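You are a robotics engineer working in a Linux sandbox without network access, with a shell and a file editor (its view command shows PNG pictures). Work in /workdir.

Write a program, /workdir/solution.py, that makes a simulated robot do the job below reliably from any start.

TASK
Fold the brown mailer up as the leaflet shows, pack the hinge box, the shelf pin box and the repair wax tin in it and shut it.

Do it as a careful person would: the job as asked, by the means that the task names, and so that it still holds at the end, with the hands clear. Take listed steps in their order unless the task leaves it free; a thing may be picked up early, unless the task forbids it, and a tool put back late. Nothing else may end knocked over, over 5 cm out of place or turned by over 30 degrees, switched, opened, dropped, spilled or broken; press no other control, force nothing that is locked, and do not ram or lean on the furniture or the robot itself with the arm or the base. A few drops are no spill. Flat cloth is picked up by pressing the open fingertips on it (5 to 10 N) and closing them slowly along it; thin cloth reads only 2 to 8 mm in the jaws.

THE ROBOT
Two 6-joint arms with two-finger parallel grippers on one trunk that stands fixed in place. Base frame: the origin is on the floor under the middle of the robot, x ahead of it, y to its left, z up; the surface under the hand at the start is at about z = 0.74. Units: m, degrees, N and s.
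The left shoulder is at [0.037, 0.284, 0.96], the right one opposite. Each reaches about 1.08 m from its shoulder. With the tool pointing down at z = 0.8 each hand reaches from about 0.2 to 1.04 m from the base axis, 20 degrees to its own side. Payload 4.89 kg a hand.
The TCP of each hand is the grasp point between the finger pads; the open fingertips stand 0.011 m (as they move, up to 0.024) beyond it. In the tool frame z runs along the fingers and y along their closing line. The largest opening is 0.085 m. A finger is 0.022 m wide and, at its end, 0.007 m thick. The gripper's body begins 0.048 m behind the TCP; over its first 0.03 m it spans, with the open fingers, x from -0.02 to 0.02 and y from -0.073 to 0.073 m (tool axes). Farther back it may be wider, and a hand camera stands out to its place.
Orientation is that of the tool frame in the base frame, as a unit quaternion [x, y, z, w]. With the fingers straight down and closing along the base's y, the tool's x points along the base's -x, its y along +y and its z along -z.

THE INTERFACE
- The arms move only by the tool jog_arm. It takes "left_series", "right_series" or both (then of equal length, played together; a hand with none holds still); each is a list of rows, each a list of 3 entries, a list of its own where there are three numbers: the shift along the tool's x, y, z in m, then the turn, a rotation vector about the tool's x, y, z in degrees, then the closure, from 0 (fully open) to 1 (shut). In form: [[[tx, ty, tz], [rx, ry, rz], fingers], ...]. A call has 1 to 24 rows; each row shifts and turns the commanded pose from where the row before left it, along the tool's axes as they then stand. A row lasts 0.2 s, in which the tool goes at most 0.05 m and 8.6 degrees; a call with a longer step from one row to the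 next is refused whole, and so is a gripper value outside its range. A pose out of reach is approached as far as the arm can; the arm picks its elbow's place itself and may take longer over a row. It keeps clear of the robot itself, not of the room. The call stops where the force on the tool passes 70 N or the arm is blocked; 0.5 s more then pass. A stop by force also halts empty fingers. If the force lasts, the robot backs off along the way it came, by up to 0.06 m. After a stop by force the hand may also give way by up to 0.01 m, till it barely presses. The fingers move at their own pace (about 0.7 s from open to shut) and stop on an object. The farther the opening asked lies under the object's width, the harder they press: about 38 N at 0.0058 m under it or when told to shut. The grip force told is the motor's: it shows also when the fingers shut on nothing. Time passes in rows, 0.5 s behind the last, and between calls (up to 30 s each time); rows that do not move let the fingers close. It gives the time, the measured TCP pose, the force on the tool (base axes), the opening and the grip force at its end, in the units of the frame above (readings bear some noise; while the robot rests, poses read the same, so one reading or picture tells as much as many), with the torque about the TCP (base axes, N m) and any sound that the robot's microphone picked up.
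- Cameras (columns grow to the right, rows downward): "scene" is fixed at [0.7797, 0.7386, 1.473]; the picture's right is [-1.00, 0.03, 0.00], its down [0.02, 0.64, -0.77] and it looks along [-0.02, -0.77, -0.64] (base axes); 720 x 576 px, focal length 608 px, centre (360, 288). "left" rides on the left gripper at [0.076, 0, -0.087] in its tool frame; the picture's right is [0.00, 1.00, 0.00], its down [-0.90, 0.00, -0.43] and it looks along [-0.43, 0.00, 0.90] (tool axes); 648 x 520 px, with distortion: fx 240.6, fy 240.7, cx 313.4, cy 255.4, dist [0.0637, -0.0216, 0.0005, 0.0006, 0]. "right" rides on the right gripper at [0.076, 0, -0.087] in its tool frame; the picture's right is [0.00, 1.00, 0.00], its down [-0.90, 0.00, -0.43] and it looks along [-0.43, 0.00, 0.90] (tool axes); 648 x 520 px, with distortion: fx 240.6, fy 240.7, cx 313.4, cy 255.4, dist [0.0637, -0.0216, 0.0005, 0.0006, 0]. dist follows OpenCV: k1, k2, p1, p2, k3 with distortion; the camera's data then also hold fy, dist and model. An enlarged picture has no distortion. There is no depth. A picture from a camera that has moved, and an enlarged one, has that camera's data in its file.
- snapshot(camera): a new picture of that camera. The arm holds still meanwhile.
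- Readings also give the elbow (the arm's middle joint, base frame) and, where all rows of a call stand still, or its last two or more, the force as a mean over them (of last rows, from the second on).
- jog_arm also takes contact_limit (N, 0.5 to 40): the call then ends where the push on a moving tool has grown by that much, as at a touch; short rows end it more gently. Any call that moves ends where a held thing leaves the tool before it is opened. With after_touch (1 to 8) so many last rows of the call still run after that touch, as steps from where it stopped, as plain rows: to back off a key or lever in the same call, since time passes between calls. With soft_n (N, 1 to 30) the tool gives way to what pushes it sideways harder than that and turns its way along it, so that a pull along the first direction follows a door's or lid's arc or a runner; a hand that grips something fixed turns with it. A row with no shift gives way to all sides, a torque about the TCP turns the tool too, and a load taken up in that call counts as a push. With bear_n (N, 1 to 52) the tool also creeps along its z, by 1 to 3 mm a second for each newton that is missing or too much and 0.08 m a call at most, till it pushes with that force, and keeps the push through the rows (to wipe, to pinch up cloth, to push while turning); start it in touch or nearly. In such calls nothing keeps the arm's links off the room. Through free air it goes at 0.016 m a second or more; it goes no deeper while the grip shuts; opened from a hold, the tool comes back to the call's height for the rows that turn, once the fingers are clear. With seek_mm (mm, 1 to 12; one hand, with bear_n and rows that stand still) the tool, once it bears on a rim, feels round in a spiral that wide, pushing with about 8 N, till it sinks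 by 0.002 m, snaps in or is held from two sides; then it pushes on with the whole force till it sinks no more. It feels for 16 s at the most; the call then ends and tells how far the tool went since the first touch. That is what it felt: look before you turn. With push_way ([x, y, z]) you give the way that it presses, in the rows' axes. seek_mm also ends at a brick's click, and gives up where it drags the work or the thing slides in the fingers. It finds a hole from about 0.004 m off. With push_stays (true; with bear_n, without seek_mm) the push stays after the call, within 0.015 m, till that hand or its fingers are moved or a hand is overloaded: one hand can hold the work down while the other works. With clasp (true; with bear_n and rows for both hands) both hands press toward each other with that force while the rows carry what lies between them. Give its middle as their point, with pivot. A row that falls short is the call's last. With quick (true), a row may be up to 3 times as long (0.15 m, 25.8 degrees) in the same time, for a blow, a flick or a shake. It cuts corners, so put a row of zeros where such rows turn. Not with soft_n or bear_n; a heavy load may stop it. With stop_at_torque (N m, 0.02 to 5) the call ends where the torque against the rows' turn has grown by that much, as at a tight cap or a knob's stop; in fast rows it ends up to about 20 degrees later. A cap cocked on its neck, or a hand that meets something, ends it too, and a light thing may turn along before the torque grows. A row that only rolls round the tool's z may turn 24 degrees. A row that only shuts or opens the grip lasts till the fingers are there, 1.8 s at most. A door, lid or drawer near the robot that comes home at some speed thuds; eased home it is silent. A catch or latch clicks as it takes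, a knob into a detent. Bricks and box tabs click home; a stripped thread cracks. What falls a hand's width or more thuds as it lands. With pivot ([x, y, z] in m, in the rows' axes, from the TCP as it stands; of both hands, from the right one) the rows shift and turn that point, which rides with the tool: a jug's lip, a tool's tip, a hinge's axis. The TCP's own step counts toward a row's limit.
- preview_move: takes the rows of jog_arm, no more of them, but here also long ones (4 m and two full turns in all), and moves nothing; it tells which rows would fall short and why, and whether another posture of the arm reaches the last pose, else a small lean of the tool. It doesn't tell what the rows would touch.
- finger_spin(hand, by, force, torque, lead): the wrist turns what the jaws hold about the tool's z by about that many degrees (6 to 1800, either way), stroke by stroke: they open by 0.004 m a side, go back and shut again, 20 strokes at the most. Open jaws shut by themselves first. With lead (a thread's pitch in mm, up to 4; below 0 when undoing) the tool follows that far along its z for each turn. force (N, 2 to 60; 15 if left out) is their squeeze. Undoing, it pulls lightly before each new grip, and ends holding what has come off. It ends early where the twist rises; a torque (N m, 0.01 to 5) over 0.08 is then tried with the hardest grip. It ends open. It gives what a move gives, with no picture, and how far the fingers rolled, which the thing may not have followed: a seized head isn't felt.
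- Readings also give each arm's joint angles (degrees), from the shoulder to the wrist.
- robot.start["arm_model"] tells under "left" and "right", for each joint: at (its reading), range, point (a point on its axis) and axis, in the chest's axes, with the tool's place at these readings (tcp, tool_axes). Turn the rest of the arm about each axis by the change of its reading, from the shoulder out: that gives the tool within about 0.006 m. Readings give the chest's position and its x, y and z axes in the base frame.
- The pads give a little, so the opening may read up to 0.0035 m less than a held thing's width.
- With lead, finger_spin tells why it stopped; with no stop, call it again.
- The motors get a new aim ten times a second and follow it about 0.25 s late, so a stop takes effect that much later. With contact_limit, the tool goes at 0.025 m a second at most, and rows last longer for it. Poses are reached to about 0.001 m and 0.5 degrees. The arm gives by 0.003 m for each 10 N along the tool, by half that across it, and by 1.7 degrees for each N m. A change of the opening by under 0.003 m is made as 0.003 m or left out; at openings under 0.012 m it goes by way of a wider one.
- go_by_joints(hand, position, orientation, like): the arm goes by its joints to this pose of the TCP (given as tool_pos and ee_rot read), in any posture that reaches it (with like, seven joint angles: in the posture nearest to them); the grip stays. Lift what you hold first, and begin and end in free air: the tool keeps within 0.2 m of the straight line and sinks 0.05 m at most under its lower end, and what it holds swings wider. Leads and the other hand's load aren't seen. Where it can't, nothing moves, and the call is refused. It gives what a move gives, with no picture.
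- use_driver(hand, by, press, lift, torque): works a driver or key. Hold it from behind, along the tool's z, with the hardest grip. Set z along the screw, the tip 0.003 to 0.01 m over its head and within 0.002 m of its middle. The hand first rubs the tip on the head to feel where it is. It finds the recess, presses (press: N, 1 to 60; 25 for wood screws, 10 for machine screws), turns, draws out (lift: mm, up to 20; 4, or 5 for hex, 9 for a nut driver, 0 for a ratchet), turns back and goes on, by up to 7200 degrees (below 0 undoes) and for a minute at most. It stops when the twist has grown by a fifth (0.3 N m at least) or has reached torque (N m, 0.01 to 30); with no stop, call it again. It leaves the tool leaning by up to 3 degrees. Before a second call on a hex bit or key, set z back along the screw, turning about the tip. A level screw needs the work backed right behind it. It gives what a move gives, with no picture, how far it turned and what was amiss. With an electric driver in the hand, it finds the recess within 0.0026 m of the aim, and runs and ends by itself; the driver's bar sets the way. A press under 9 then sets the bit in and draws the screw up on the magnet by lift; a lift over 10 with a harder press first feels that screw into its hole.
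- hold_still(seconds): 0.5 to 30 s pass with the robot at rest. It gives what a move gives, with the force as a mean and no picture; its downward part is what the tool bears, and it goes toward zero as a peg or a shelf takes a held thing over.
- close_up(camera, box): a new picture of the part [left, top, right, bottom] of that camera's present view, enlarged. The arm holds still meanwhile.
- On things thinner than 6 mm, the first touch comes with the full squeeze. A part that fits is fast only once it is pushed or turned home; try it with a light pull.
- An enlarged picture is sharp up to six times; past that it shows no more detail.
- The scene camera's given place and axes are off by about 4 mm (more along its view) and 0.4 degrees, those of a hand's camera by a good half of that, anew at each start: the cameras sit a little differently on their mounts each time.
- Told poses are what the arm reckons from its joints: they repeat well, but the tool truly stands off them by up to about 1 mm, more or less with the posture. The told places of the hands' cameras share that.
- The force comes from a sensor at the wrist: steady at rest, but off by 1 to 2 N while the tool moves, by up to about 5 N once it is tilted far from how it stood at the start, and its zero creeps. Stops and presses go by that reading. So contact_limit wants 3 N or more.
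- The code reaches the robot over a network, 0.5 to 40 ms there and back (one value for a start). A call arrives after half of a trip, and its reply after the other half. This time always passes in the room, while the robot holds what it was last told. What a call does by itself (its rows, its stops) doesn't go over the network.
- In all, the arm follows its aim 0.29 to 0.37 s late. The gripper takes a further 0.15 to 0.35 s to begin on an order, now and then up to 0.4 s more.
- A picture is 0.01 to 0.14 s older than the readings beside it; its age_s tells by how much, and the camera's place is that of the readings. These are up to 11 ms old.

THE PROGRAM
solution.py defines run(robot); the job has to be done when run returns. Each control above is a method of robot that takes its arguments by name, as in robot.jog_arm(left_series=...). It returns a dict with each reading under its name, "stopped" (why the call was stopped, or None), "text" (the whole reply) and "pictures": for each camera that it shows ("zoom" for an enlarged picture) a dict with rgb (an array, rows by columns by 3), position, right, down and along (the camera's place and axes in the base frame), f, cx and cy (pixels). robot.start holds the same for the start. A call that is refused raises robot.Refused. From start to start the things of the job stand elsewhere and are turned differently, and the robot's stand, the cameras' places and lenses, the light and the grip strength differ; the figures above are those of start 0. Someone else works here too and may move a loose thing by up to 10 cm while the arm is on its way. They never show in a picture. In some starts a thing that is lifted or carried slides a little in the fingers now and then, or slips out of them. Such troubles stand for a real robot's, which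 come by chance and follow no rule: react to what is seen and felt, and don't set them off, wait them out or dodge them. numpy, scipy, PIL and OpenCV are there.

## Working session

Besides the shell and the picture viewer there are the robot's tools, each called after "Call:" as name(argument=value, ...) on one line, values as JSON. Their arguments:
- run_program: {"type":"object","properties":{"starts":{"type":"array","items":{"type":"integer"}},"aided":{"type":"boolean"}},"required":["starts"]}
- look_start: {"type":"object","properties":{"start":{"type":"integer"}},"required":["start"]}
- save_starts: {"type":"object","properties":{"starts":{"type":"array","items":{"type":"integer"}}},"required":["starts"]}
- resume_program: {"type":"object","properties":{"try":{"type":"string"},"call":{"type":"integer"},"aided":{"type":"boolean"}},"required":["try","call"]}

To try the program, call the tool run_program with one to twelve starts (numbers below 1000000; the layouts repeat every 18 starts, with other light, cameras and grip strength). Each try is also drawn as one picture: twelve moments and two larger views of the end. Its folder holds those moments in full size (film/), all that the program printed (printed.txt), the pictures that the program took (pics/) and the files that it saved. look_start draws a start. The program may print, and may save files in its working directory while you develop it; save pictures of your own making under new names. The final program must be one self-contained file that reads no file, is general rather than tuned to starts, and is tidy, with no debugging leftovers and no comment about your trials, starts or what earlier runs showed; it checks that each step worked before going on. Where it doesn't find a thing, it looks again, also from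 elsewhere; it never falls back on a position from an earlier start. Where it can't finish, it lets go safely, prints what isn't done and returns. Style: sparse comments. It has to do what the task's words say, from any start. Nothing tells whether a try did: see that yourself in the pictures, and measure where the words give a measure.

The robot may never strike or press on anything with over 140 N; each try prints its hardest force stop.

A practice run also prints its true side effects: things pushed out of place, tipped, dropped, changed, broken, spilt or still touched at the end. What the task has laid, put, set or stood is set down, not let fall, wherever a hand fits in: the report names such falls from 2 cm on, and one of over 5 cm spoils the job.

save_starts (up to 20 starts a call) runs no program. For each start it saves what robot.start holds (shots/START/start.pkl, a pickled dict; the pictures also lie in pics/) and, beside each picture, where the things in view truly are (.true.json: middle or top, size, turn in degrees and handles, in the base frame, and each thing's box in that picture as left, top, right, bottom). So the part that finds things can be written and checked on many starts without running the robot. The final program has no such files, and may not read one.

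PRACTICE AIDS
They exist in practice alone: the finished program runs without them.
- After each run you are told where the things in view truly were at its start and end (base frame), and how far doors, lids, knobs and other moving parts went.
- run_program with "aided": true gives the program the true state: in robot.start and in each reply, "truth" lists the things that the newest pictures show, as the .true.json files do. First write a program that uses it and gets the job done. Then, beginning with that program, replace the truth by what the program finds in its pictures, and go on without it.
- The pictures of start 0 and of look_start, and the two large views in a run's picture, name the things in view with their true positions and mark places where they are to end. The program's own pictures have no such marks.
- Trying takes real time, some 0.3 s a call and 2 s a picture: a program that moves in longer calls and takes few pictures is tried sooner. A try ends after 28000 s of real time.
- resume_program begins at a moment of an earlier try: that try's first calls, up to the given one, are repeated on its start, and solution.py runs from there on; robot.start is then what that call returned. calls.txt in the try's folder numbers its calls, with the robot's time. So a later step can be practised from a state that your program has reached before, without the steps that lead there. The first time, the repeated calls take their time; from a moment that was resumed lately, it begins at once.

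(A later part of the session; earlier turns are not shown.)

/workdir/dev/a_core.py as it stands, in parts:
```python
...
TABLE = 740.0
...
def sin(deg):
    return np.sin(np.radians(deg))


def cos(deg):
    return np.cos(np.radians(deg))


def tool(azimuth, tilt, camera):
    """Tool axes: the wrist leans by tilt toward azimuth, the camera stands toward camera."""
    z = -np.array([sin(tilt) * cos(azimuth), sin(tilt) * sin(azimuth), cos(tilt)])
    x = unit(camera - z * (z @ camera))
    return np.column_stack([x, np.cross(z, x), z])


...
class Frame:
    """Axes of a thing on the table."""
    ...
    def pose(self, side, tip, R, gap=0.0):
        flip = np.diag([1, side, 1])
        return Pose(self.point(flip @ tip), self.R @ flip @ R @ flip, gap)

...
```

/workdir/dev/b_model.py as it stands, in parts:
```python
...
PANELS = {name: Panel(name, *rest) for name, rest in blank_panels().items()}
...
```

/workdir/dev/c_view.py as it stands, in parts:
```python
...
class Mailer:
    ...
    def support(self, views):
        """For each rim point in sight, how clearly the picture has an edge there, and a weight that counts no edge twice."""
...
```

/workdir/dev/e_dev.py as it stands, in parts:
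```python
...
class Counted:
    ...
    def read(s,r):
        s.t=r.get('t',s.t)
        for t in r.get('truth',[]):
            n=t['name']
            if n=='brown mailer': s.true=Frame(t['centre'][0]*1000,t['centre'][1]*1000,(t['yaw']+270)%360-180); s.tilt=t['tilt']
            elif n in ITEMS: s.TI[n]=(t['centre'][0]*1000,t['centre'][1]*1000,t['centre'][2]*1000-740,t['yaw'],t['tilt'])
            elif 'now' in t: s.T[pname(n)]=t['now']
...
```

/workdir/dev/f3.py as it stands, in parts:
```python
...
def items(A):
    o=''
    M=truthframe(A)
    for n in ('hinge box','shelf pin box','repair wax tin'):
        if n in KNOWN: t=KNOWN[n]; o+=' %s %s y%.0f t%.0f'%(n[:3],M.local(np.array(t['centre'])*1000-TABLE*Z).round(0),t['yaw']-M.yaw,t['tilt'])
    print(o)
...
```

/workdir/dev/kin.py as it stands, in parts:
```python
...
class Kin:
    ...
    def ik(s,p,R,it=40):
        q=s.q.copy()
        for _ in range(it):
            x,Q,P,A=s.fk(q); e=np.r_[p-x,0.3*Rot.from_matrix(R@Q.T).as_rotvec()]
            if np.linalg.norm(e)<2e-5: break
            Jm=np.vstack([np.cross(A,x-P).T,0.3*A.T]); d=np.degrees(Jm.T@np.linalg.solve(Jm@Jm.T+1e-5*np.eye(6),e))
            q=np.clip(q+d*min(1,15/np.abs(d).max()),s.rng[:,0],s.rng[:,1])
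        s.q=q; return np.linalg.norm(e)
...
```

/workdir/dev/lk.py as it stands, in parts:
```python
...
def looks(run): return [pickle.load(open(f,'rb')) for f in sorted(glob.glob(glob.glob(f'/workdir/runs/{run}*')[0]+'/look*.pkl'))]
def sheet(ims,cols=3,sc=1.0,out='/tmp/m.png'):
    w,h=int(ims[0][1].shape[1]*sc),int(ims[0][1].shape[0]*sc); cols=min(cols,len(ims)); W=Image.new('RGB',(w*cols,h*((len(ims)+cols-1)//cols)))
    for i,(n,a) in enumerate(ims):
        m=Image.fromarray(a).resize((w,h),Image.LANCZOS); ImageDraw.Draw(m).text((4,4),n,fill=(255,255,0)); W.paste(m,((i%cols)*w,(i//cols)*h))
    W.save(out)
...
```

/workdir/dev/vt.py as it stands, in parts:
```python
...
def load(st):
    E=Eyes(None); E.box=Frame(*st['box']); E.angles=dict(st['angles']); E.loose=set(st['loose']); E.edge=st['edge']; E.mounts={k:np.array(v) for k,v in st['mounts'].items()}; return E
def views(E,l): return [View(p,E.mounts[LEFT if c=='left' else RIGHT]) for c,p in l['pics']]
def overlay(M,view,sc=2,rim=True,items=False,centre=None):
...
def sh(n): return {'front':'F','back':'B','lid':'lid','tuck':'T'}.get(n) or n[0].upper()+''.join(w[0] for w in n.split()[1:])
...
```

```bash
cd /workdir/dev; cat e_dev.py mk.py b.sh vt.py lk.py; cat mock.py | head -150
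```

```text
import pickle,collections,time
np.set_printoptions(precision=1,suppress=True,linewidth=200,legacy='1.25')
RESUME=None
def pname(n): return n[13:].replace(' wall top',' top').replace(' wall','').replace('lid wing','wing').replace(' flap','')
def short(n): return {'front':'F','back':'B','lid':'lid','tuck':'T'}.get(n) or n[0].upper()+''.join(w[0] for w in n.split()[1:])
class Counted:
    def __init__(s,r): s.r=r; s.n=0; s.start=r.start; s.Refused=r.Refused; s.T={}; s.TI={}; s.true=None; s.pics=[]; s.t=0; s.read(r.start)
    def read(s,r):
        s.t=r.get('t',s.t)
        for t in r.get('truth',[]):
            n=t['name']
            if n=='brown mailer': s.true=Frame(t['centre'][0]*1000,t['centre'][1]*1000,(t['yaw']+270)%360-180); s.tilt=t['tilt']
            elif n in ITEMS: s.TI[n]=(t['centre'][0]*1000,t['centre'][1]*1000,t['centre'][2]*1000-740,t['yaw'],t['tilt'])
            elif 'now' in t: s.T[pname(n)]=t['now']
    def __getattr__(s,k):
        def call(**kw):
            r=getattr(s.r,k)(**kw); s.n+=1
            if k=='snapshot': s.pics.append((kw['camera'],r['pictures'][kw['camera']]))
            else: s.T={}
            if r.get('stopped') and 'as was asked' not in r['stopped'] and 'left the tool' not in r['stopped']: print('   !call %d: %s'%(s.n,r['stopped'][:110]))
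            for l in r['text'].splitlines():
                if 'heard' in l: print('   call %d %s'%(s.n,l[:60]))
            s.read(r); return r
        return call
Real=Eyes
class Eyes(Real):
    def __init__(s,arms):
        super().__init__(arms); s.k=0; s.prev={}; s.shown={}
        if RESUME:
            d=RESUME; s.box=Frame(*d['box']); s.angles=d['angles']; s.loose=set(d['loose']); s.edge=d['edge']; s.mounts={k:np.array(v) for k,v in d['mounts'].items()}; s.arms.robot.n=d['call']
            s.items={n:Item(*v) for n,v in d['items'].items()}; s.packed={n:Item(*v) for n,v in d['packed'].items()}
    def state(s):
        it=lambda D:{n:(float(i.x),float(i.y),float(i.yaw),i.size.tolist(),float(i.misfit),float(i.distance)) for n,i in D.items()}
        return dict(box=(float(s.box.x),float(s.box.y),float(s.box.yaw)),angles={k:float(v) for k,v in s.angles.items()},loose=sorted(s.loose),edge=s.edge and float(s.edge),mounts={k:v.tolist() for k,v in s.mounts.items()},items=it(s.items),packed=it(s.packed),call=s.arms.robot.n)
    def dump(s,before,moved):
        R=s.arms.robot; b=R.true
        pickle.dump(dict(pics=R.pics,before=before,moved=moved,state=s.state(),box=b and (b.x,b.y,b.yaw),angles=dict(R.T),items=dict(R.TI)),open('look%02d.pkl'%s.k,'wb')); n=len(R.pics); R.pics=[]
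        o='[%d] c%d t%.0f%s M(%.0f,%.0f,%.1f)'%(s.k,R.n,R.t,' %dv'%n if n>2 else '',s.box.x,s.box.y,s.box.yaw); s.k+=1
        if b: e=np.r_[s.box.x-b.x,s.box.y-b.y,s.box.yaw-b.yaw]; o+=' err%s'%e if np.abs(e*(1,1,2)).max()>2.2 else ''
        for n in PANELS:
            if n in s.loose:
                a,t=s.angles[n],R.T.get(n)
                if abs(a-s.shown.get(n,0))>2.5 or (t is not None and abs(t-a)>5): o+=' %s=%.0f'%(short(n),a)+('/%.0f'%t if t is not None and abs(t-a)>2 else ''); s.shown[n]=a
        return o
    def survey(s):
        if RESUME: return
        before=s.state()
        try: super().survey()
        finally: print(s.dump(before,{}),'edge',s.edge,' '.join('%s(%.0f,%.0f)'%(n[:3],i.x,i.y) for n,i in s.items.items()))
    def look(s,moved,*a):
        before=s.state()
        try: super().look(moved,*a)
        finally: print(s.dump(before,moved),s.what[:22])
    def look_inside(s,side):
        super().look_inside(side); print('   inside:',' '.join('%s(%.0f,%.0f,%.0f|%.0f)'%(n[:3],*s.box.local(i.origin)[:2],i.yaw-s.box.yaw,i.misfit) for n,i in s.packed.items()))
    def note(s,tag):
        A=s.arms; R=A.robot; o='   '+tag+':'
        if R.true:
            d=s.box.local(R.true.origin); e=np.r_[d[:2],R.true.yaw-s.box.yaw]
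            if np.abs(e).max()>2.5: o+=' d%s'%e.round().astype(int)
            for n,a in sorted(R.T.items()):
                if abs(a-s.prev.get(n,0))>=4 and not('ear' in n and a<0): o+=' %s=%.0f'%(short(n),a); s.prev[n]=a
            for n,t in R.TI.items():
                p=s.prev.get(n); s.prev[n]=t
                if p is not None and np.hypot(t[0]-p[0],t[1]-p[1])>2: o+=' %s%s y%.0f t%.0f'%(n[:3],np.r_[R.true.local(np.array(t[:3]))].round().astype(int),t[3]-R.true.yaw,t[4])
        for side in NAME:
            if 3<np.linalg.norm(A.force(side)) and not 20<A.force(side)[2]<33: o+=' %sF%s'%(NAME[side][0],np.round(A.force(side)).astype(int))
            if 1<A.width(side)<84 and A.last[NAME[side]+'_grip_force']>1: o+=' %sw%.1f/%.0fN'%(NAME[side][0],A.width(side),A.last[NAME[side]+'_grip_force'])
        if tag not in QUIET: print(o)
QUIET=('lid over','front held','ear','creased')
RealJob=Job
class Job(RealJob):
    def __init__(s,robot): super().__init__(Counted(robot)); s.skip=RESUME and RESUME['from']; s.stack=[]
    def insist(s,what,*a,**k):
        if s.skip and s.skip not in what: return
        s.skip=None
        if STOP and STOP in what: raise Trouble('stopped for the test')
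        s.stack.append(what); s.eyes.what=what
        try: super().insist(what,*a,**k)
        finally: s.stack.pop(); s.eyes.what=s.stack[-1] if s.stack else ''
STOP=None
#!/usr/bin/env python3
"""mk.py [RUN LOOK FROM] [stop=WHAT] : dev build, optionally resuming"""
import sys,glob,pickle
s=''.join(open('/workdir/dev/'+f).read() for f in ('a_core.py','b_model.py','c_view.py','d_job.py','e_dev.py'))
a=[x for x in sys.argv[1:] if '=' not in x]
if a:
    d=pickle.load(open(glob.glob(f'/workdir/runs/{a[0]}*')[0]+'/look%02d.pkl'%int(a[1]),'rb'))['state']; d['from']=a[2]
    s+='RESUME=%r\n'%d; print('resume at call',d['call'])
for x in sys.argv[1:]:
    if x.startswith('stop='): s+='STOP=%r\n'%x[5:]
    if x.startswith('quiet='): s+='QUIET=%r\n'%(x[6:].split(','),)
    if x.startswith('add='): s+=open(x[4:]).read()
open('/workdir/solution.py','w').write(s); compile(s,'solution.py','exec')
#!/bin/bash
cd /workdir/dev; cat "$@" > ../solution.py; python3 -m py_compile ../solution.py
import time,sys
for f in ('a_core.py','b_model.py','c_view.py'): exec(open('/workdir/dev/'+f).read())
from lk import *
np.set_printoptions(precision=1,suppress=True,linewidth=200,legacy='1.25')
def load(st):
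    E=Eyes(None); E.box=Frame(*st['box']); E.angles=dict(st['angles']); E.loose=set(st['loose']); E.edge=st['edge']; E.mounts={k:np.array(v) for k,v in st['mounts'].items()}; return E
def views(E,l): return [View(p,E.mounts[LEFT if c=='left' else RIGHT]) for c,p in l['pics']]
def overlay(M,view,sc=2,rim=True,items=False,centre=None):
    im=cv2.resize(view.picture['rgb'],None,fx=sc,fy=sc,interpolation=cv2.INTER_CUBIC)
    p,_,t=place_rim(M.rim(view),folded(M.angles)); px,n,free=view.rim_pixels(M.box,p,t); s=view.edges(px,n,np.linspace(-1,1,3)).max(1)
    if rim:
      for q,k in zip(px[free],s[free]): cv2.circle(im,tuple(np.round(((q+.5)*sc-.5)*16).astype(int)),16,(0,255,0) if k>.07 else (255,0,0),-1,cv2.LINE_AA,4)
    if items:
      for nm in ITEMS:
        for o in view.outlines(nm): cv2.polylines(im,[((o+.5)*sc).astype(np.int32)],True,(0,255,255))
    c=view.project(M.box.point((0,0,50)) if centre is None else centre)[0]
    c=np.clip((c*sc-(324,260)).astype(int),0,(648*sc-648,520*sc-520))
    return im[c[1]:c[1]+520,c[0]:c[0]+648]
def fr(b): return np.array([b.x,b.y,b.yaw])
def sh(n): return {'front':'F','back':'B','lid':'lid','tuck':'T'}.get(n) or n[0].upper()+''.join(w[0] for w in n.split()[1:])
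if __name__=='__main__':
    # vt.py RUN look.view[:scale] ...
    ims=[]; run=None
    for a in sys.argv[1:]:
        if '.' not in a: run=a; L=looks(a); continue
        a,_,sc=a.partition(':'); i,k=map(int,a.split('.')); E=load(L[i]['state']); ims.append((run+' '+a,overlay(E,views(E,L[i])[k],int(sc or 2),items=True)))
    sheet(ims)
import sys,glob,pickle,numpy as np
from PIL import Image,ImageDraw
def looks(run): return [pickle.load(open(f,'rb')) for f in sorted(glob.glob(glob.glob(f'/workdir/runs/{run}*')[0]+'/look*.pkl'))]
def sheet(ims,cols=3,sc=1.0,out='/tmp/m.png'):
    w,h=int(ims[0][1].shape[1]*sc),int(ims[0][1].shape[0]*sc); cols=min(cols,len(ims)); W=Image.new('RGB',(w*cols,h*((len(ims)+cols-1)//cols)))
    for i,(n,a) in enumerate(ims):
        m=Image.fromarray(a).resize((w,h),Image.LANCZOS); ImageDraw.Draw(m).text((4,4),n,fill=(255,255,0)); W.paste(m,((i%cols)*w,(i//cols)*h))
    W.save(out)
if __name__=='__main__':
    L=looks(sys.argv[1]); sheet([(a,L[int(a[:-1])]['pics']['left' if a[-1]=='l' else 'right']['rgb']) for a in sys.argv[2:]])
import sys,pickle,importlib.util,numpy as np
from scipy.spatial.transform import Rotation as Rot
from scipy.spatial import cKDTree
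from kin import *
class Mock:
    mock=1
    class Refused(Exception): pass
    def __init__(s,edge,y,start=0,verbose=True):
        d=pickle.load(open(f'/workdir/shots/{start}/start.pkl','rb')); s.k={h:Kin(h) for h in('left','right')}; s.y=y; s.edge=edge
        s.p={h:np.array(d[h+'_tool_pos'],float) for h in s.k}; s.R={h:Rot.from_quat(d[h+'_ee_rot']).as_matrix() for h in s.k}; s.g={h:0. for h in s.k}
        for h in s.k: s.k[h].ik(s.p[h],s.R[h],200)
        import json; import glob; s.items=[x for f in glob.glob(f'/workdir/shots/{start}/pics/*.true.json') for x in (lambda j:j if isinstance(j,list) else j['things'])(json.load(open(f)))]; s.n=0; s.rows=0; s.start=s.reply(); s.reset(); s.log=[]; s.verbose=verbose
    def reset(s): s.w=dict(ik=0,hands=999,table=999,fore=999,lim=999,dq=0,trunk=999,elbow=0); s.at={}
    def reply(s):
        r=dict(stopped=None,text='',pictures={},t=s.rows*.2,truth=s.items)
        for h in s.k: r.update({h+'_tool_pos':s.p[h],h+'_ee_rot':Rot.from_matrix(s.R[h]).as_quat(),h+'_contact_force':np.zeros(3),h+'_moment':np.zeros(3),h+'_width':0.085*(1-s.g[h]),h+'_grip_force':0,h+'_joint angles':np.insert(s.k[h].q,2,0)})
        return r
    def upd(s,k,v,lo,note=''):
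        if (v<s.w[k]) if lo else (v>s.w[k]): s.w[k]=v; s.at[k]='%d%s'%(s.n,note)
    def check(s):
        pts={};caps={}
        for h,k in s.k.items():
            X,idx=gripper_pts(round(s.g[h],1)); X=X@s.R[h].T/1000+s.p[h]; pts[h]=X; caps[h]=k.capsules(); B=X[~np.isin(idx,(0,5,1,6))]
            dist=lambda P:np.hypot(np.maximum(s.edge/1000-P[:,0],0),np.maximum(P[:,2]-0.74,0))
            s.upd('table',dist(B).min()*1000,1,h[0])
            for n,(a,b,r) in caps[h].items(): s.upd('table',(dist(np.linspace(a,b,6)).min()-r)*1000,1,h[0]+n)
            s.upd('fore',(segdist(*caps[h]['fore'][:2],X).min()-0.042)*1000,1,h[0])
            Q=np.vstack([np.linspace(a,b,4) for n,(a,b,r) in caps[h].items() if n!='upper']); s.upd('trunk',np.hypot(np.maximum(Q[:,0]-0.16,0),np.maximum(Q[:,2]-0.8,0)).min()*1000,1,h[0]); s.upd('elbow',k.q[2],0,h[0])
            m=np.minimum(k.q-k.rng[:,0],k.rng[:,1]-k.q); s.upd('lim',m.min(),1,h[0]+'j%d'%m.argmin())
        s.upd('hands',cKDTree(pts['left']).query(pts['right'][::3])[0].min()*1000,1,'gg')
        for h,o in(('left','right'),('right','left')):
            for n,(a,b,r) in caps[h].items():
                s.upd('hands',(segdist(a,b,pts[o]).min()-r)*1000,1,h[0]+n+'-g')
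                if h=='left':
                    for n2,(a2,b2,r2) in caps[o].items(): s.upd('hands',(segdist(a,b,np.linspace(a2,b2,10)).min()-r-r2)*1000,1,n+'-'+n2)
    def jog_arm(s,left_series=None,right_series=None,**kw):
        s.n+=1; S={h:w for h,w in(('left',left_series),('right',right_series)) if w}
        N=len(next(iter(S.values()))); assert N<=24
        for i in range(N):
            s.rows+=1
            for h,w in S.items():
                t,r,g=w[i]; assert np.linalg.norm(t)<=0.05 and (np.linalg.norm(r)<=8.6),(t,r)
                s.p[h]=s.p[h]+s.R[h]@t; s.R[h]=s.R[h]@Rot.from_rotvec(np.radians(r)).as_matrix(); s.g[h]=g
                q=s.k[h].q.copy(); s.upd('ik',s.k[h].ik(s.p[h],s.R[h])*1000,0,h[0]); s.upd('dq',np.abs(s.k[h].q-q).max(),0,h[0])
            if i%2==1 or i==N-1: s.check()
        return s.reply()
    def hold_still(s,seconds): s.n+=1; return s.reply()
    def mark(s,name):
        w=s.w; B=dict(ik=w['ik']>1,hands=w['hands']<12,table=w['table']<8,fore=w['fore']<10,lim=w['lim']<2,dq=w['dq']>25,trunk=w['trunk']<58,elbow=w['elbow']>159); bad=any(B.values())
        if s.verbose or bad: sys.stderr.write(('BAD ' if bad else '    ')+'%-12s'%name+' '+' '.join('%s %.0f(%s)'%(k,v,s.at.get(k,'')) for k,v in w.items() if s.verbose or B[k])+'\n')
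        s.log.append((name,{h:(s.p[h].copy(),s.R[h].copy(),s.g[h],s.k[h].q.copy()) for h in s.k})); s.reset()
    def looked(s,E,tag):
        s.mark('look '+tag[:22]); F=type(E.box); A=E.angles
        if 'bring' in tag: E.box=F(s.edge+(22 if A['back'] else 32),s.y,0)
        if 'back wall' in tag: A['back']=91
        if 'front wall' in tag: A['front']=91
        for h in('left','right'):
            if h+' ears' in tag: A[h+' front ear']=A[h+' back ear']=90
            if 'raise the side' in tag: A[h+' outer']=38
            if 'lock' in tag: A[h+' outer']=A[h+' inner']=90
            if 'wings' in tag: A[h+' wing']=90
        if 'upright' in tag: A['back']=A['front']=91
        if 'set the box' in tag: E.box=F(max(s.edge+75,690),E.box.y,0)
        if 'pack the' in tag: E.items[tag[9:]]=E.box
        if 'tuck' in tag: A['tuck']=60
        if 'shut' in tag: A['lid']=90
def load():
    sp=importlib.util.spec_from_file_location('sol','/workdir/solution.py'); m=importlib.util.module_from_spec(sp); sp.loader.exec_module(m); return m
if __name__=='__main__':
    m=load()
    for a in sys.argv[1:]:
        edge,y,start,*v=map(int,a.split(',')); sys.stderr.write('--- edge %d y %d\n'%(edge,y))
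        R=Mock(edge,y,start,verbose=bool(v)); m.run(R); R.mark('end'); sys.stderr.write('calls %d rows %d\n'%(R.n,R.rows))
```

```bash
cd /workdir/dev; cat kin.py; cat grid.py; cat pr.sh calls.sh; cat ../runs/035_start16/printed.txt; ls ../runs | tail -8; ls ../runs/035_start16 ../shots/0 ../shots/0/pics
```

```text
import numpy as np, pickle
from scipy.spatial.transform import Rotation as Rot
from PIL import Image, ImageDraw
AM=pickle.load(open('/workdir/shots/0/start.pkl','rb'))['arm_model']
J=[0,1,3,4,5,6]
class Kin:
    def __init__(s,h):
        m=AM[h]; s.at=np.array(m['at'])[J]; s.rng=np.array(m['range'])[J]
        s.pt=np.array(m['point'])[J]+[0,0,0.96]; s.ax=np.array(m['axis'])[J]; s.ax/=np.linalg.norm(s.ax,axis=1)[:,None]
        s.tcp=np.array(m['tcp'])+[0,0,0.96]; s.R0=Rot.from_matrix(np.array(m['tool_axes']).T).as_matrix(); s.q=s.at.copy()
    def fk(s,q):
        R=np.eye(3); t=np.zeros(3); P=[];A=[]
        for i in range(6):
            p=R@s.pt[i]+t; a=R@s.ax[i]; P.append(p);A.append(a)
            Q=Rot.from_rotvec(a*np.radians(q[i]-s.at[i])).as_matrix(); R=Q@R; t=Q@(t-p)+p
        return R@s.tcp+t,R@s.R0,np.array(P),np.array(A)
    def ik(s,p,R,it=40):
        q=s.q.copy()
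        for _ in range(it):
            x,Q,P,A=s.fk(q); e=np.r_[p-x,0.3*Rot.from_matrix(R@Q.T).as_rotvec()]
            if np.linalg.norm(e)<2e-5: break
            Jm=np.vstack([np.cross(A,x-P).T,0.3*A.T]); d=np.degrees(Jm.T@np.linalg.solve(Jm@Jm.T+1e-5*np.eye(6),e))
            q=np.clip(q+d*min(1,15/np.abs(d).max()),s.rng[:,0],s.rng[:,1])
        s.q=q; return np.linalg.norm(e)
    def capsules(s):
        x,R,P,A=s.fk(s.q); z=R[:,2]; wc=x-0.242*z
        a1=(P[4]-P[3]); a1/=np.linalg.norm(a1); a2=(wc-P[4]); a2/=np.linalg.norm(a2)
        return {'upper':(P[1]+(P[1]-P[0])*0,P[2]+ (P[1]-P[0])*0+(P[4]-P[3]),0.058),'fore':(P[2],P[3],0.042),'w1':(P[3]-0.015*a1,P[4],0.042),'w2':(P[4]-0.02*a2,wc,0.042),'w3':(wc-0.02*z,x-0.11*z,0.042)}
def ext(w): return 11+(np.sqrt(57.15**2-(w/2-4.9)**2)-43.0)*13/13.9
def gripper_boxes(g):
    """hexahedra in the tool frame, mm, origin at TCP"""
    w=85*(1-g); a=w/2; e=ext(w); out=[]
    def seg(z0,y0,z1,y1,x0,x1,sg):
        return np.array([[sx*x,sg*y,z] for z,ys,x in((z0,y0,x0),(z1,y1,x1)) for sx in(-1,1) for y in ys])
    ko=np.interp(a,[0,42.5],[61,69]); kz=np.interp(a,[0,42.5],[-64,-86])
    for sg in(-1,1):
        out.append(seg(e,(a,a+7),e-18,(a,a+8),11,11,sg))
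        out.append(seg(e-18,(a,a+8),e-38,(a,a+17),11,12,sg))
        out.append(seg(e-38,(a+2,a+17),e-50,(a+2,a+32),15,19.5,sg))
        out.append(seg(e-50,(a+2,a+32),kz,(10,ko),19.5,19.5,sg))
        out.append(seg(kz,(10,ko),-95,(10,45),19.5,19.5,sg))
    def box(lo,hi): return np.array([[x,y,z] for z in(hi[2],lo[2]) for x in(lo[0],hi[0]) for y in(lo[1],hi[1])])
    out.append(box((-20,-30,-78),(20,30,-48))); out.append(box((-33,-37,-125),(33,37,-78)))
    c=box((-14,-22,-28),(14,22,2))@Rot.from_rotvec([0,-np.radians(25.5),0]).as_matrix().T+[76,0,-87]; out.append(c)
    out.append(box((35,-6,-128),(75,6,-108))); out.append(box((-58,-20,-150),(-33,20,-105)))
    return out
def hexpts(H,n=5):
    t=np.linspace(0,1,n); a,b,c=[m.ravel() for m in np.meshgrid(t,t,t)]; keep=(a%1==0)|(b%1==0)|(c%1==0); a,b,c=a[keep],b[keep],c[keep]
    W=np.stack([(a if i&4 else 1-a)*(b if i&2 else 1-b)*(c if i&1 else 1-c) for i in range(8)],1); return W@H
_c={}
def gripper_pts(g):
    k=round(g,2)
    if k not in _c:
        L=[hexpts(H,7) for H in gripper_boxes(k)]; _c[k]=(np.vstack(L),np.concatenate([[i]*len(l) for i,l in enumerate(L)]))
    return _c[k]
def rot(axis,deg): return Rot.from_rotvec(np.asarray(axis,float)*np.radians(deg)).as_matrix()
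def panels():
    P={'base':(None,None,None,[(-54,-93),(54,-93),(54,93),(-54,93)]),
       'F':('base',(-54,0),(0,1,0),[(-54,-90),(-121,-90),(-121,90),(-54,90)]),
       'B':('base',(54,0),(0,-1,0),[(54,-90),(121,-90),(121,90),(54,90)]),
       'lid':('B',(121,0),(0,-1,0),[(121,-82),(226,-82),(226,82),(121,82)]),
       'T':('lid',(226,0),(0,-1,0),[(226,-77),(270,-77),(282,-71),(286,-60),(286,60),(282,71),(270,77),(226,77)])}
    for n,s in(('L',1),('R',-1)):
        ax=(s,0,0); f=lambda L:[(u,s*v) for u,v in L]
        P[n+'o']=('base',(0,s*93),ax,f([(-55.5,93),(-55.5,160),(55.5,160),(55.5,93)]))
        P[n+'t']=(n+'o',(0,s*160),ax,f([(-52,160),(-52,167),(52,167),(52,160)]))
        P[n+'i']=(n+'t',(0,s*167),ax,f([(-52,167),(-48.5,231),(48.5,231),(52,167)]))
        ear=[(56,90),(56,135),(59,138),(105,138),(118,116),(120,90)]
        P[n+'be']=('B',(0,s*90),ax,f(ear)); P[n+'fe']=('F',(0,s*90),ax,f([(-u,v) for u,v in ear]))
        P[n+'w']=('lid',(0,s*82),ax,f([(122,82),(131,104),(146,122),(165,138),(197,138),(218,82)]))
    return P
PAN=panels()
def mailer(ang):
    T={}
    for n,(par,h,ax,poly) in PAN.items():
        if par is None: T[n]=(np.eye(3),np.zeros(3)); continue
        R,t=T[par]; Q=rot(ax,ang.get(n,0)); h=np.array([*h,1.5]); T[n]=(R@Q,R@(h-Q@h)+t)
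    return T
def panel_dist(n,T,X):
    R,t=T[n]; L=(X-t)@R; poly=np.array(PAN[n][3],float); q=L[:,:2]
    d=np.full(len(X),1e9); sg=[]
    for a,b in zip(poly,np.roll(poly,-1,0)):
        e=b-a; k=np.clip((q-a)@e/(e@e),0,1); d=np.minimum(d,np.linalg.norm(q-a-k[:,None]*e,axis=1)); sg.append(e[0]*(q-a)[:,1]-e[1]*(q-a)[:,0]>0)
    sg=np.array(sg); d[sg.all(0)|(~sg).all(0)]=0
    return np.hypot(d,np.maximum(np.abs(L[:,2]-1.5)-1.5,0))
def segdist(a,b,X):
    e=b-a; k=np.clip((X-a)@e/(e@e),0,1); return np.linalg.norm(X-a-k[:,None]*e,axis=1)
def render(items,name,views=((200,25),(270,5),(180,89)),c=(0,0,80),sc=1.0,S=(620,560)):
    W=Image.new('RGB',(S[0]*len(views),S[1]),'white')
    for i,(az,el) in enumerate(views):
        im=Image.new('RGB',S,'white'); D=ImageDraw.Draw(im); az,el=np.radians([az,el])
        v=np.array([np.cos(az)*np.cos(el),np.sin(az)*np.cos(el),np.sin(el)]); r=np.array([-np.sin(az),np.cos(az),0]); u=np.cross(v,r)
        for poly,col in sorted(items,key=lambda x:x[0].mean(0)@v+(-1e3 if x[0][:,2].max()<3.1 else 0)):
            n=np.cross(poly[1]-poly[0],poly[2]-poly[0]); n=n/(np.linalg.norm(n)+1e-9); k=0.65+0.35*abs(n@np.array([.3,.5,.8]))
            D.polygon([(S[0]/2+sc*(p-c)@r,S[1]/2-sc*(p-c)@u) for p in poly],fill=tuple(int(x*k) for x in col),outline=(40,40,40))
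        W.paste(im,(S[0]*i,0))
    W.save(name)
FACES=[(0,1,3,2),(4,5,7,6),(0,1,5,4),(2,3,7,6),(0,2,6,4),(1,3,7,5)]
def scene_items(ang,hands,kins,c):
    it=[];T=mailer(ang)
    for n in PAN: it.append((np.array([[*p,1.5] for p in PAN[n][3]])@T[n][0].T+T[n][1],(215,170,110)))
    for h,(p,R,g) in hands.items():
        col=(110,150,230) if h=='left' else (120,210,130)
        for H in gripper_boxes(g):
            X=H@R.T+(p-c)*1000
            it+=[(X[list(f)],col) for f in FACES]
        for k,(a,b,r) in kins[h].capsules().items():
            if k=='upper': continue
            a,b=(a-c)*1000,(b-c)*1000; e=(b-a)/np.linalg.norm(b-a); a=a-e*(r*700 if k!='fore' else 0); x=np.cross(e,[.3,.5,.81]); x/=np.linalg.norm(x); y=np.cross(e,x)
            ring=np.array([r*1000*(x*np.cos(t)+y*np.sin(t)) for t in np.linspace(0,2*np.pi,9)])
            it+=[(np.array([a+ring[i],a+ring[i+1],b+ring[i+1],b+ring[i]]),col) for i in range(8)]+[(a+ring[:8],col),(b+ring[:8],col)]
    return it
def clearance(ang,hands,kins,c):
    """min distances in mm: hand bodies (not the pads) to panels, table and the other hand"""
    from scipy.spatial import cKDTree
    T=mailer(ang); out={}; pts={}
    for h,(p,R,g) in hands.items():
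        X,idx=gripper_pts(g); X=X@R.T+(p-c)*1000; pts[h]=X; pad=np.isin(idx,(0,5))
        for n in PAN:
            d=panel_dist(n,T,X); out[h[0],n,'body']=d[~pad].min(); out[h[0],n,'pad']=d[pad].min()
        out[h[0],'table','body']=X[~pad,2].min()
        caps=kins[h].capsules()
        out[h[0],'table','arm']=min((min(a[2],b[2])-r-0.74)*1000 for k,(a,b,r) in caps.items())
        PP=np.vstack([np.array([[*q,1.5] for q in PAN[n][3]])@T[n][0].T+T[n][1] for n in PAN])/1000+c
        out[h[0],'card','arm']=min((segdist(a,b,PP).min()-r)*1000 for k,(a,b,r) in caps.items())
        out[h[0],'self','fore']=(segdist(*caps['fore'][:2],X/1000+c).min()-0.042)*1000
    if len(hands)==2:
        d=cKDTree(pts['left']).query(pts['right'])[0].min()
        for h,o in(('left','right'),('right','left')):
            for a,b,r in kins[h].capsules().values():
                d=min(d,(segdist(a,b,pts[o]/1000+c).min()-r)*1000)
                for a2,b2,r2 in kins[o].capsules().values(): d=min(d,(segdist(a,b,np.linspace(a2,b2,12)).min()-r-r2)*1000)
        out['both','hands','']=d
    return out
import sys,mock,numpy as np
m=mock.load()
def stage(edge,y,over,fn,near=1,late=False,verbose=False):
    R=mock.Mock(edge,y,0,verbose=verbose); J=m.Job(R); J.eyes.box=m.Frame(max(edge+75,690) if late else edge+over,y,0); J.near=near; J.park(); R.reset()
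    R.mark=lambda n:None
    fn(J); J.park(); w=R.w
    B=dict(ik=w['ik']>1,hands=w['hands']<15,table=w['table']<8,fore=w['fore']<10,lim=w['lim']<8,dq=w['dq']>25,trunk=w['trunk']<58,elbow=w['elbow']>159)
    return ' '.join('%s %.0f(%s)'%(k,v,R.at.get(k,'')) for k,v in w.items() if B[k] or verbose) or 'ok'
if __name__=='__main__':
    for name,over,fn in (('back',32,lambda J:J.back_wall(0)),('front',32,lambda J:J.front_wall(0))):
        for edge in (570,640):
            for y in (-70,0,70,140): print(name,edge,y,'pusher left:',stage(edge,y,over,fn))
#!/bin/bash
d=${1:-$(ls -dt /workdir/runs/*/ | head -1)}; cut -c1-200 $d/printed.txt
#!/bin/bash
d=${2:-$(ls -dt /workdir/runs/*/ | head -1)}; tail -${1:-20} $d/calls.txt | awk '{printf "%s:%s ",$1,substr($4,1,4)}'; echo
[0] c25 t35 16v M(804,219,53.1) edge 636.0 hin(720,-232) rep(791,507) she(875,-172)
Trying to bring the blank to the table's edge: a pose was out of reach.
[1] c31 t46 M(804,219,53.2) bring the blank to the
Trying to bring the blank to the table's edge: a pose was out of reach.
[2] c37 t55 M(804,219,53.2) bring the blank to the
Trying to bring the blank to the table's edge: a pose was out of reach.
[3] c43 t65 M(804,219,53.2) bring the blank to the
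Trying to bring the blank to the table's edge: a pose was out of reach.
[4] c49 t75 M(804,219,53.2) bring the blank to the
Trying to bring the blank to the table's edge: a pose was out of reach.
[5] c55 t84 M(804,219,53.2) bring the blank to the
Trying to bring the blank to the table's edge: a pose was out of reach.
[6] c61 t94 M(804,219,53.2) bring the blank to the
Not done: could not bring the blank to the table's edge.
033_start1
033_start4
034_start2
034_start7
035_start11
035_start14
035_start16
035_start8
../runs/035_start16:
calls.txt
film
film.png
look00.pkl
look01.pkl
look02.pkl
look03.pkl
look04.pkl
look05.pkl
look06.pkl
pics
printed.txt
solution.py

../shots/0:
pics
start.pkl

../shots/0/pics:
000_left.json
000_left.png
000_left.true.json
000_right.json
000_right.png
000_right.true.json
000_scene.json
000_scene.png
000_scene.true.json
```

```bash
cd /workdir/dev; cat > lay.py <<'E'
import json,glob,pickle,numpy as np
def things(n):
    D={}
    for f in sorted(glob.glob(f'/workdir/shots/{n}/pics/*.true.json')):
        j=json.load(open(f))
        for t in (j if isinstance(j,list) else j['things']): D[t['name']]=t
    return D
if __name__=='__main__':
  for n in range(18):
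    D=things(n); d=pickle.load(open(f'/workdir/shots/{n}/start.pkl','rb'))
    o='%2d '%n
    for k,t in D.items():
        if 'centre' in t and ('brown mailer'==k or 'mailer' not in k): o+=' %s(%.0f,%.0f,%.0f)'%(k[:9],t['centre'][0]*1000,t['centre'][1]*1000,((t.get('yaw',0)+270)%360-180) if k=='brown mailer' else t.get('yaw',0))
    print(o, np.round(np.array(d['left_tool_pos'])*1000),np.round(np.array(d['right_tool_pos'])*1000))
E
python3 lay.py
```

```text
 0  brown mai(694,-69,0) hinge box(736,-416,-179) shelf pin(815,-347,-83) repair wa(722,277,-57) [ 636.  187. 1007.] [ 619. -453. 1061.]
 1  brown mai(765,59,-8) hinge box(708,-312,-159) shelf pin(829,-246,-110) repair wa(724,410,-106) [576. 190. 999.] [ 657. -227. 1060.]
 2  brown mai(748,-52,25) hinge box(771,-334,-112) shelf pin(884,-322,-120) repair wa(782,356,-122) [ 547.  123. 1030.] [ 599. -371.  989.]
 3  brown mai(765,82,34) hinge box(722,-293,91) shelf pin(833,-335,-65) repair wa(726,361,-69) [ 640.  263. 1010.] [ 657. -238. 1010.]
 4  brown mai(761,145,-34) hinge box(750,-184,131) shelf pin(864,-168,-58) repair wa(785,487,-115) [ 556.  284. 1040.] [ 533. -175. 1075.]
 5  brown mai(756,64,37) hinge box(722,-223,-93) shelf pin(810,-190,-71) repair wa(772,451,-87) [609. 281. 986.] [ 566. -180.  993.]
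 6  brown mai(752,25,-13) hinge box(727,-299,-26) shelf pin(854,-289,-93) repair wa(772,395,-70) [ 672.  296. 1028.] [ 700. -382. 1014.]
 7  brown mai(767,144,-31) hinge box(675,-210,158) shelf pin(803,-228,-110) repair wa(781,414,-76) [578. 307. 978.] [ 543. -138. 1052.]
 8  brown mai(759,26,-30) hinge box(763,-322,155) shelf pin(887,-273,-83) repair wa(814,386,-93) [ 513.  226. 1074.] [ 644. -335. 1037.]
 9  brown mai(730,34,22) hinge box(700,-248,155) shelf pin(836,-264,-98) repair wa(723,375,-58) [ 631.  293. 1075.] [ 556. -219. 1055.]
10  brown mai(750,65,-11) hinge box(730,-240,-95) shelf pin(885,-269,-71) repair wa(769,367,-94) [639. 300. 991.] [ 620. -227.  988.]
11  brown mai(730,19,2) hinge box(714,-334,-46) shelf pin(849,-306,-106) repair wa(723,352,-93) [ 635.  300. 1027.] [ 688. -334. 1072.]
12  brown mai(761,-34,-23) hinge box(720,-329,80) shelf pin(801,-320,-103) repair wa(784,372,-115) [ 569.  183. 1006.] [ 652. -326. 1058.]
13  brown mai(763,-30,-35) hinge box(715,-341,-145) shelf pin(816,-347,-78) repair wa(757,265,-56) [623. 198. 997.] [ 652. -446. 1013.]
14  brown mai(766,-57,14) hinge box(673,-356,-101) shelf pin(820,-344,-92) repair wa(739,365,-58) [561. 211. 986.] [ 681. -386.  992.]
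15  brown mai(745,177,4) hinge box(710,-186,33) shelf pin(847,-217,-115) repair wa(744,463,-105) [ 581.  362. 1010.] [ 589. -134. 1076.]
16  brown mai(804,219,53) hinge box(721,-233,-145) shelf pin(876,-173,-84) repair wa(789,508,-94) [ 527.  351. 1059.] [ 538. -156.  998.]
17  brown mai(752,131,-15) hinge box(722,-279,-173) shelf pin(852,-197,-90) repair wa(719,460,-86) [ 565.  358. 1061.] [ 652. -282.  978.]
```

```bash
cd /workdir/dev; python3 vt.py 035_start16 0.0:1 0.1:1 0.2:1 0.3:1 0.4:1 0.5:1; cp /tmp/m.png /tmp/m1.png; cat ../runs/035_start16/calls.txt | sed -n 24,32p | cut -c1-300
```

```text
24 35.5 s snapshot
25 35.5 s snapshot
26 39.8 s jog_arm
27 41.7 s jog_arm
28 43.6 s jog_arm
29 46.0 s jog_arm
30 46.1 s snapshot
31 46.1 s snapshot
32 49.2 s jog_arm
```

View /tmp/m1.png

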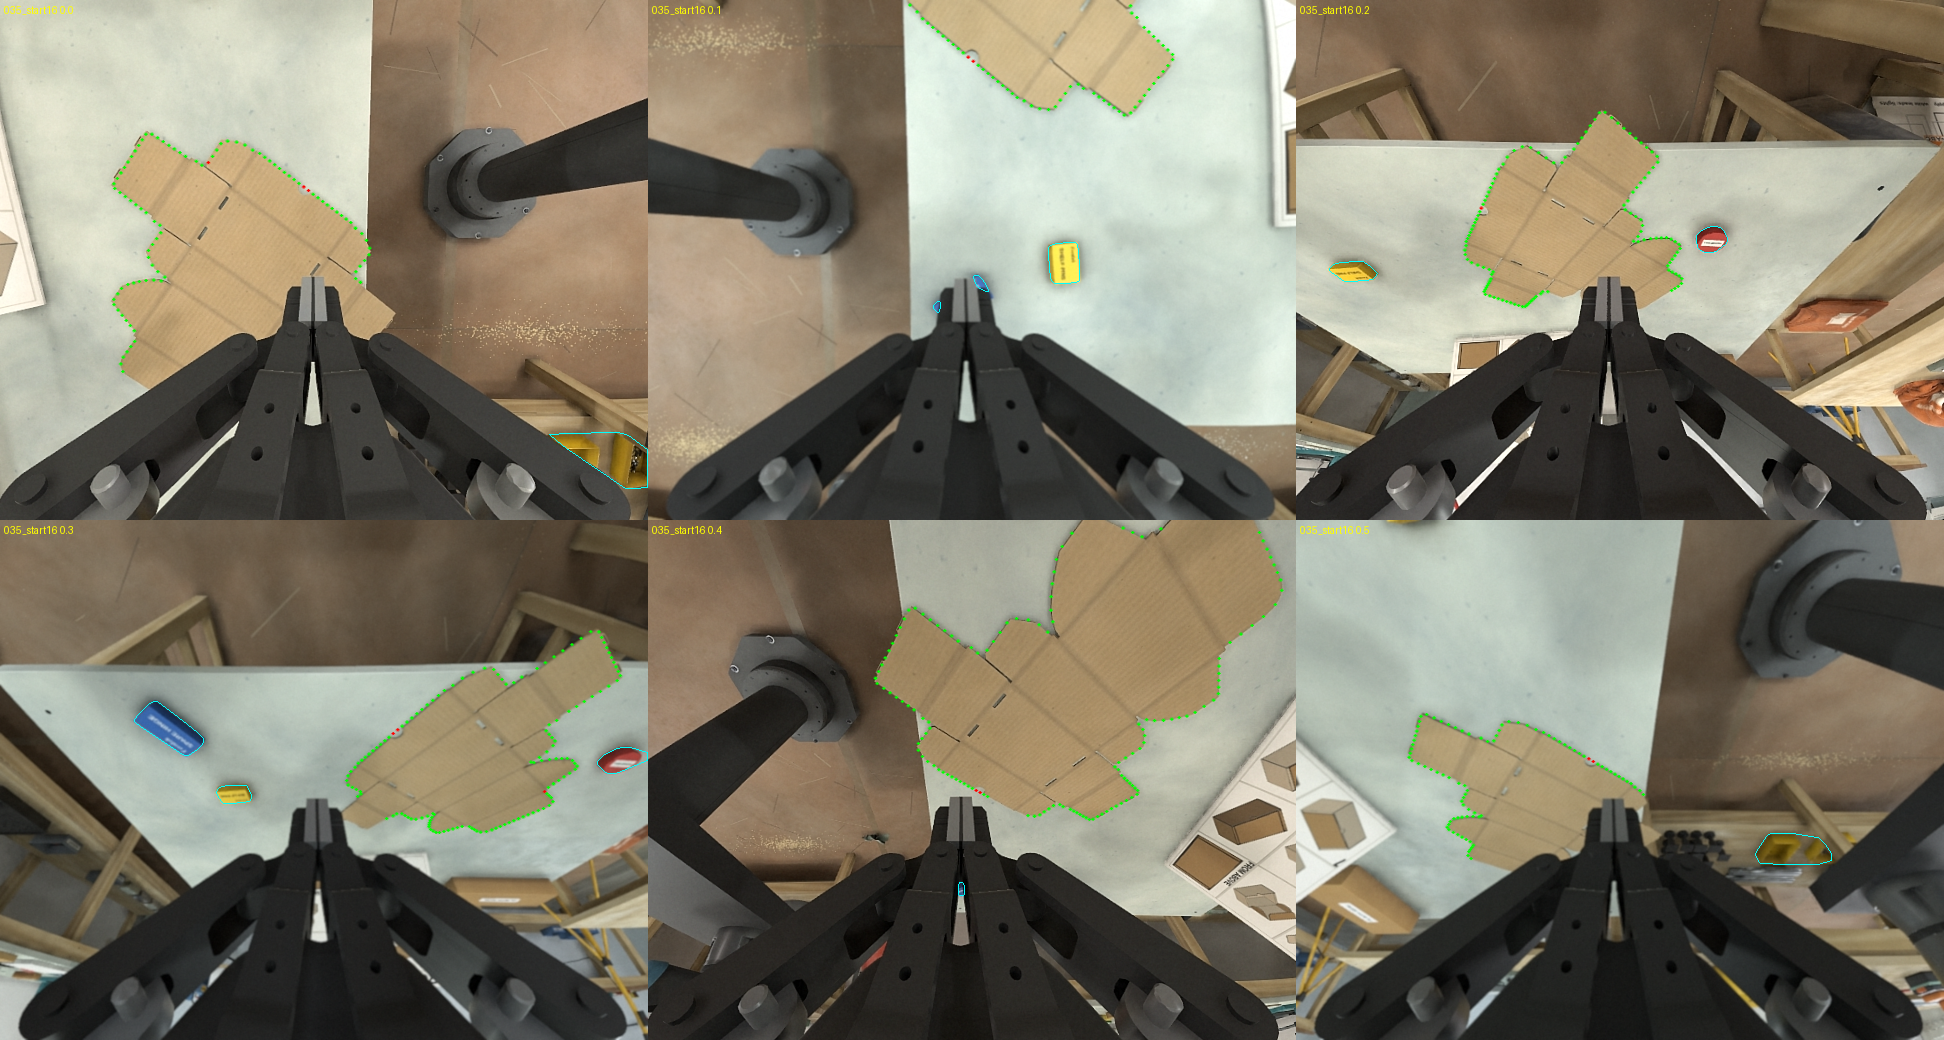

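```bash
cd /workdir/dev; cat > q.py <<'E'
exec(open('a_core.py').read())
from kin import Kin
import numpy as np
S=np.array([37,284,220.])
for h,s in (('left',1),('right',-1)):
  for bearing in (-35,-20,0,15):
    o='%s bearing %d: '%(h,bearing)
    for mode in ('fix','sh'):
     for tilt in ((18,) if mode=='fix' else (18,30,40,50)):
      k=Kin(h); best=0
      for d in range(600,1100,10):
        p=S+d*np.array([cos(bearing),sin(bearing),0]); 
        R=tool(120,18,-X) if mode=='fix' else tool(180+bearing-25,tilt,-X)
        P=Frame(0,0,0).pose(s,(p[0],p[1],0),R)
        ok=True
        for w in (60,0):
            e=k.ik((P.tcp+(TABLE+w)*Z)/1000,P.R,100)
            if e>1e-3 or k.q[2]<15: ok=False
        if not ok: break
        best=d
      o+=' %s%d:%d'%(mode,tilt,best)
    print(o)
print(Kin('left').rng)
E
python3 q.py
```

```text
left bearing -35:  fix18:920 sh18:920 sh30:960 sh40:990 sh50:1000
left bearing -20:  fix18:940 sh18:950 sh30:1000 sh40:1020 sh50:1030
left bearing 0:  fix18:970 sh18:1000 sh30:1040 sh40:1070 sh50:1080
left bearing 15:  fix18:990 sh18:1040 sh30:1080 sh40:1090 sh50:1090
right bearing -35:  fix18:920 sh18:920 sh30:960 sh40:990 sh50:1000
right bearing -20:  fix18:940 sh18:950 sh30:1000 sh40:1020 sh50:1030
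right bearing 0:  fix18:970 sh18:1000 sh30:1040 sh40:1070 sh50:1080
right bearing 15:  fix18:990 sh18:1040 sh30:1080 sh40:1090 sh50:1090
[[-170.  170.]
 [ -95.  112.]
 [   2.  164.]
 [ -66.  273.]
 [-170.  170.]
 [-175.  175.]]
```

```bash
cd /workdir/dev; cat > q.py <<'E'
from vt import *
ims=[]
for run in ('035_start8','035_start11','035_start14'):
    L=looks(run); l=L[-1]; E=load(l['state']); print(run,{sh(k):round(v) for k,v in E.angles.items() if k in E.loose},{sh(k):round(v,1) for k,v in l['angles'].items() if k in PANELS},len(l['pics']))
    E.angles.update({'lid':90,'tuck':90,'left wing':90,'right wing':90}); V=views(E,l)
    for v in V[:2]: ims.append((run,overlay(E,v,4)))
    o=''
    for a in (60,70,76,80,83,86,88,90,92,95):
        E.angles['lid']=a; s,w=E.support(V); o+=' %d:%.1f'%(a,(s-.5)@w)
    print(o)
sheet(ims)
E
python3 q.py
```

```text
035_start8 {'lid': 95, 'T': 56, 'Lw': 91, 'Rw': 87} {'Rt': 85.2, 'Lt': 88.1, 'Lfe': 89.5, 'Lo': 89.6, 'Ro': 89.6, 'Rfe': 89.5, 'Lw': 90.5, 'Rw': 89.9, 'Ri': 94.4, 'Li': 91.3, 'Rbe': 89.5} 2
 60:-3.1 70:4.6 76:13.2 80:31.8 83:53.7 86:80.6 88:87.6 90:88.0 92:87.3 95:86.8
035_start11 {'lid': 93, 'T': 90, 'Lw': 93, 'Rw': 87} {'Lt': 84.5, 'Rt': 87.8, 'Lo': 89.6, 'Lfe': 89.5, 'Rfe': 89.5, 'Ro': 89.6, 'Lw': 91.6, 'Rw': 90.2, 'Li': 94.8, 'Ri': 91.6, 'Lbe': 89.5} 2
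 60:-11.4 70:-5.5 76:2.5 80:22.2 83:43.5 86:67.6 88:77.1 90:79.3 92:78.6 95:78.0
035_start14 {'lid': 94, 'T': 90, 'Lw': 91, 'Rw': 91} {'Rt': 86.9, 'Lt': 84.9, 'Rfe': 89.5, 'Ro': 89.6, 'Rw': 89.6, 'Lfe': 89.5, 'Lo': 89.6, 'Lw': 90.2, 'Ri': 92.5, 'Li': 94.4, 'Rbe': 89.5} 2
 60:1.6 70:7.2 76:17.1 80:34.8 83:58.3 86:83.8 88:91.1 90:93.0 92:92.8 95:92.3
```

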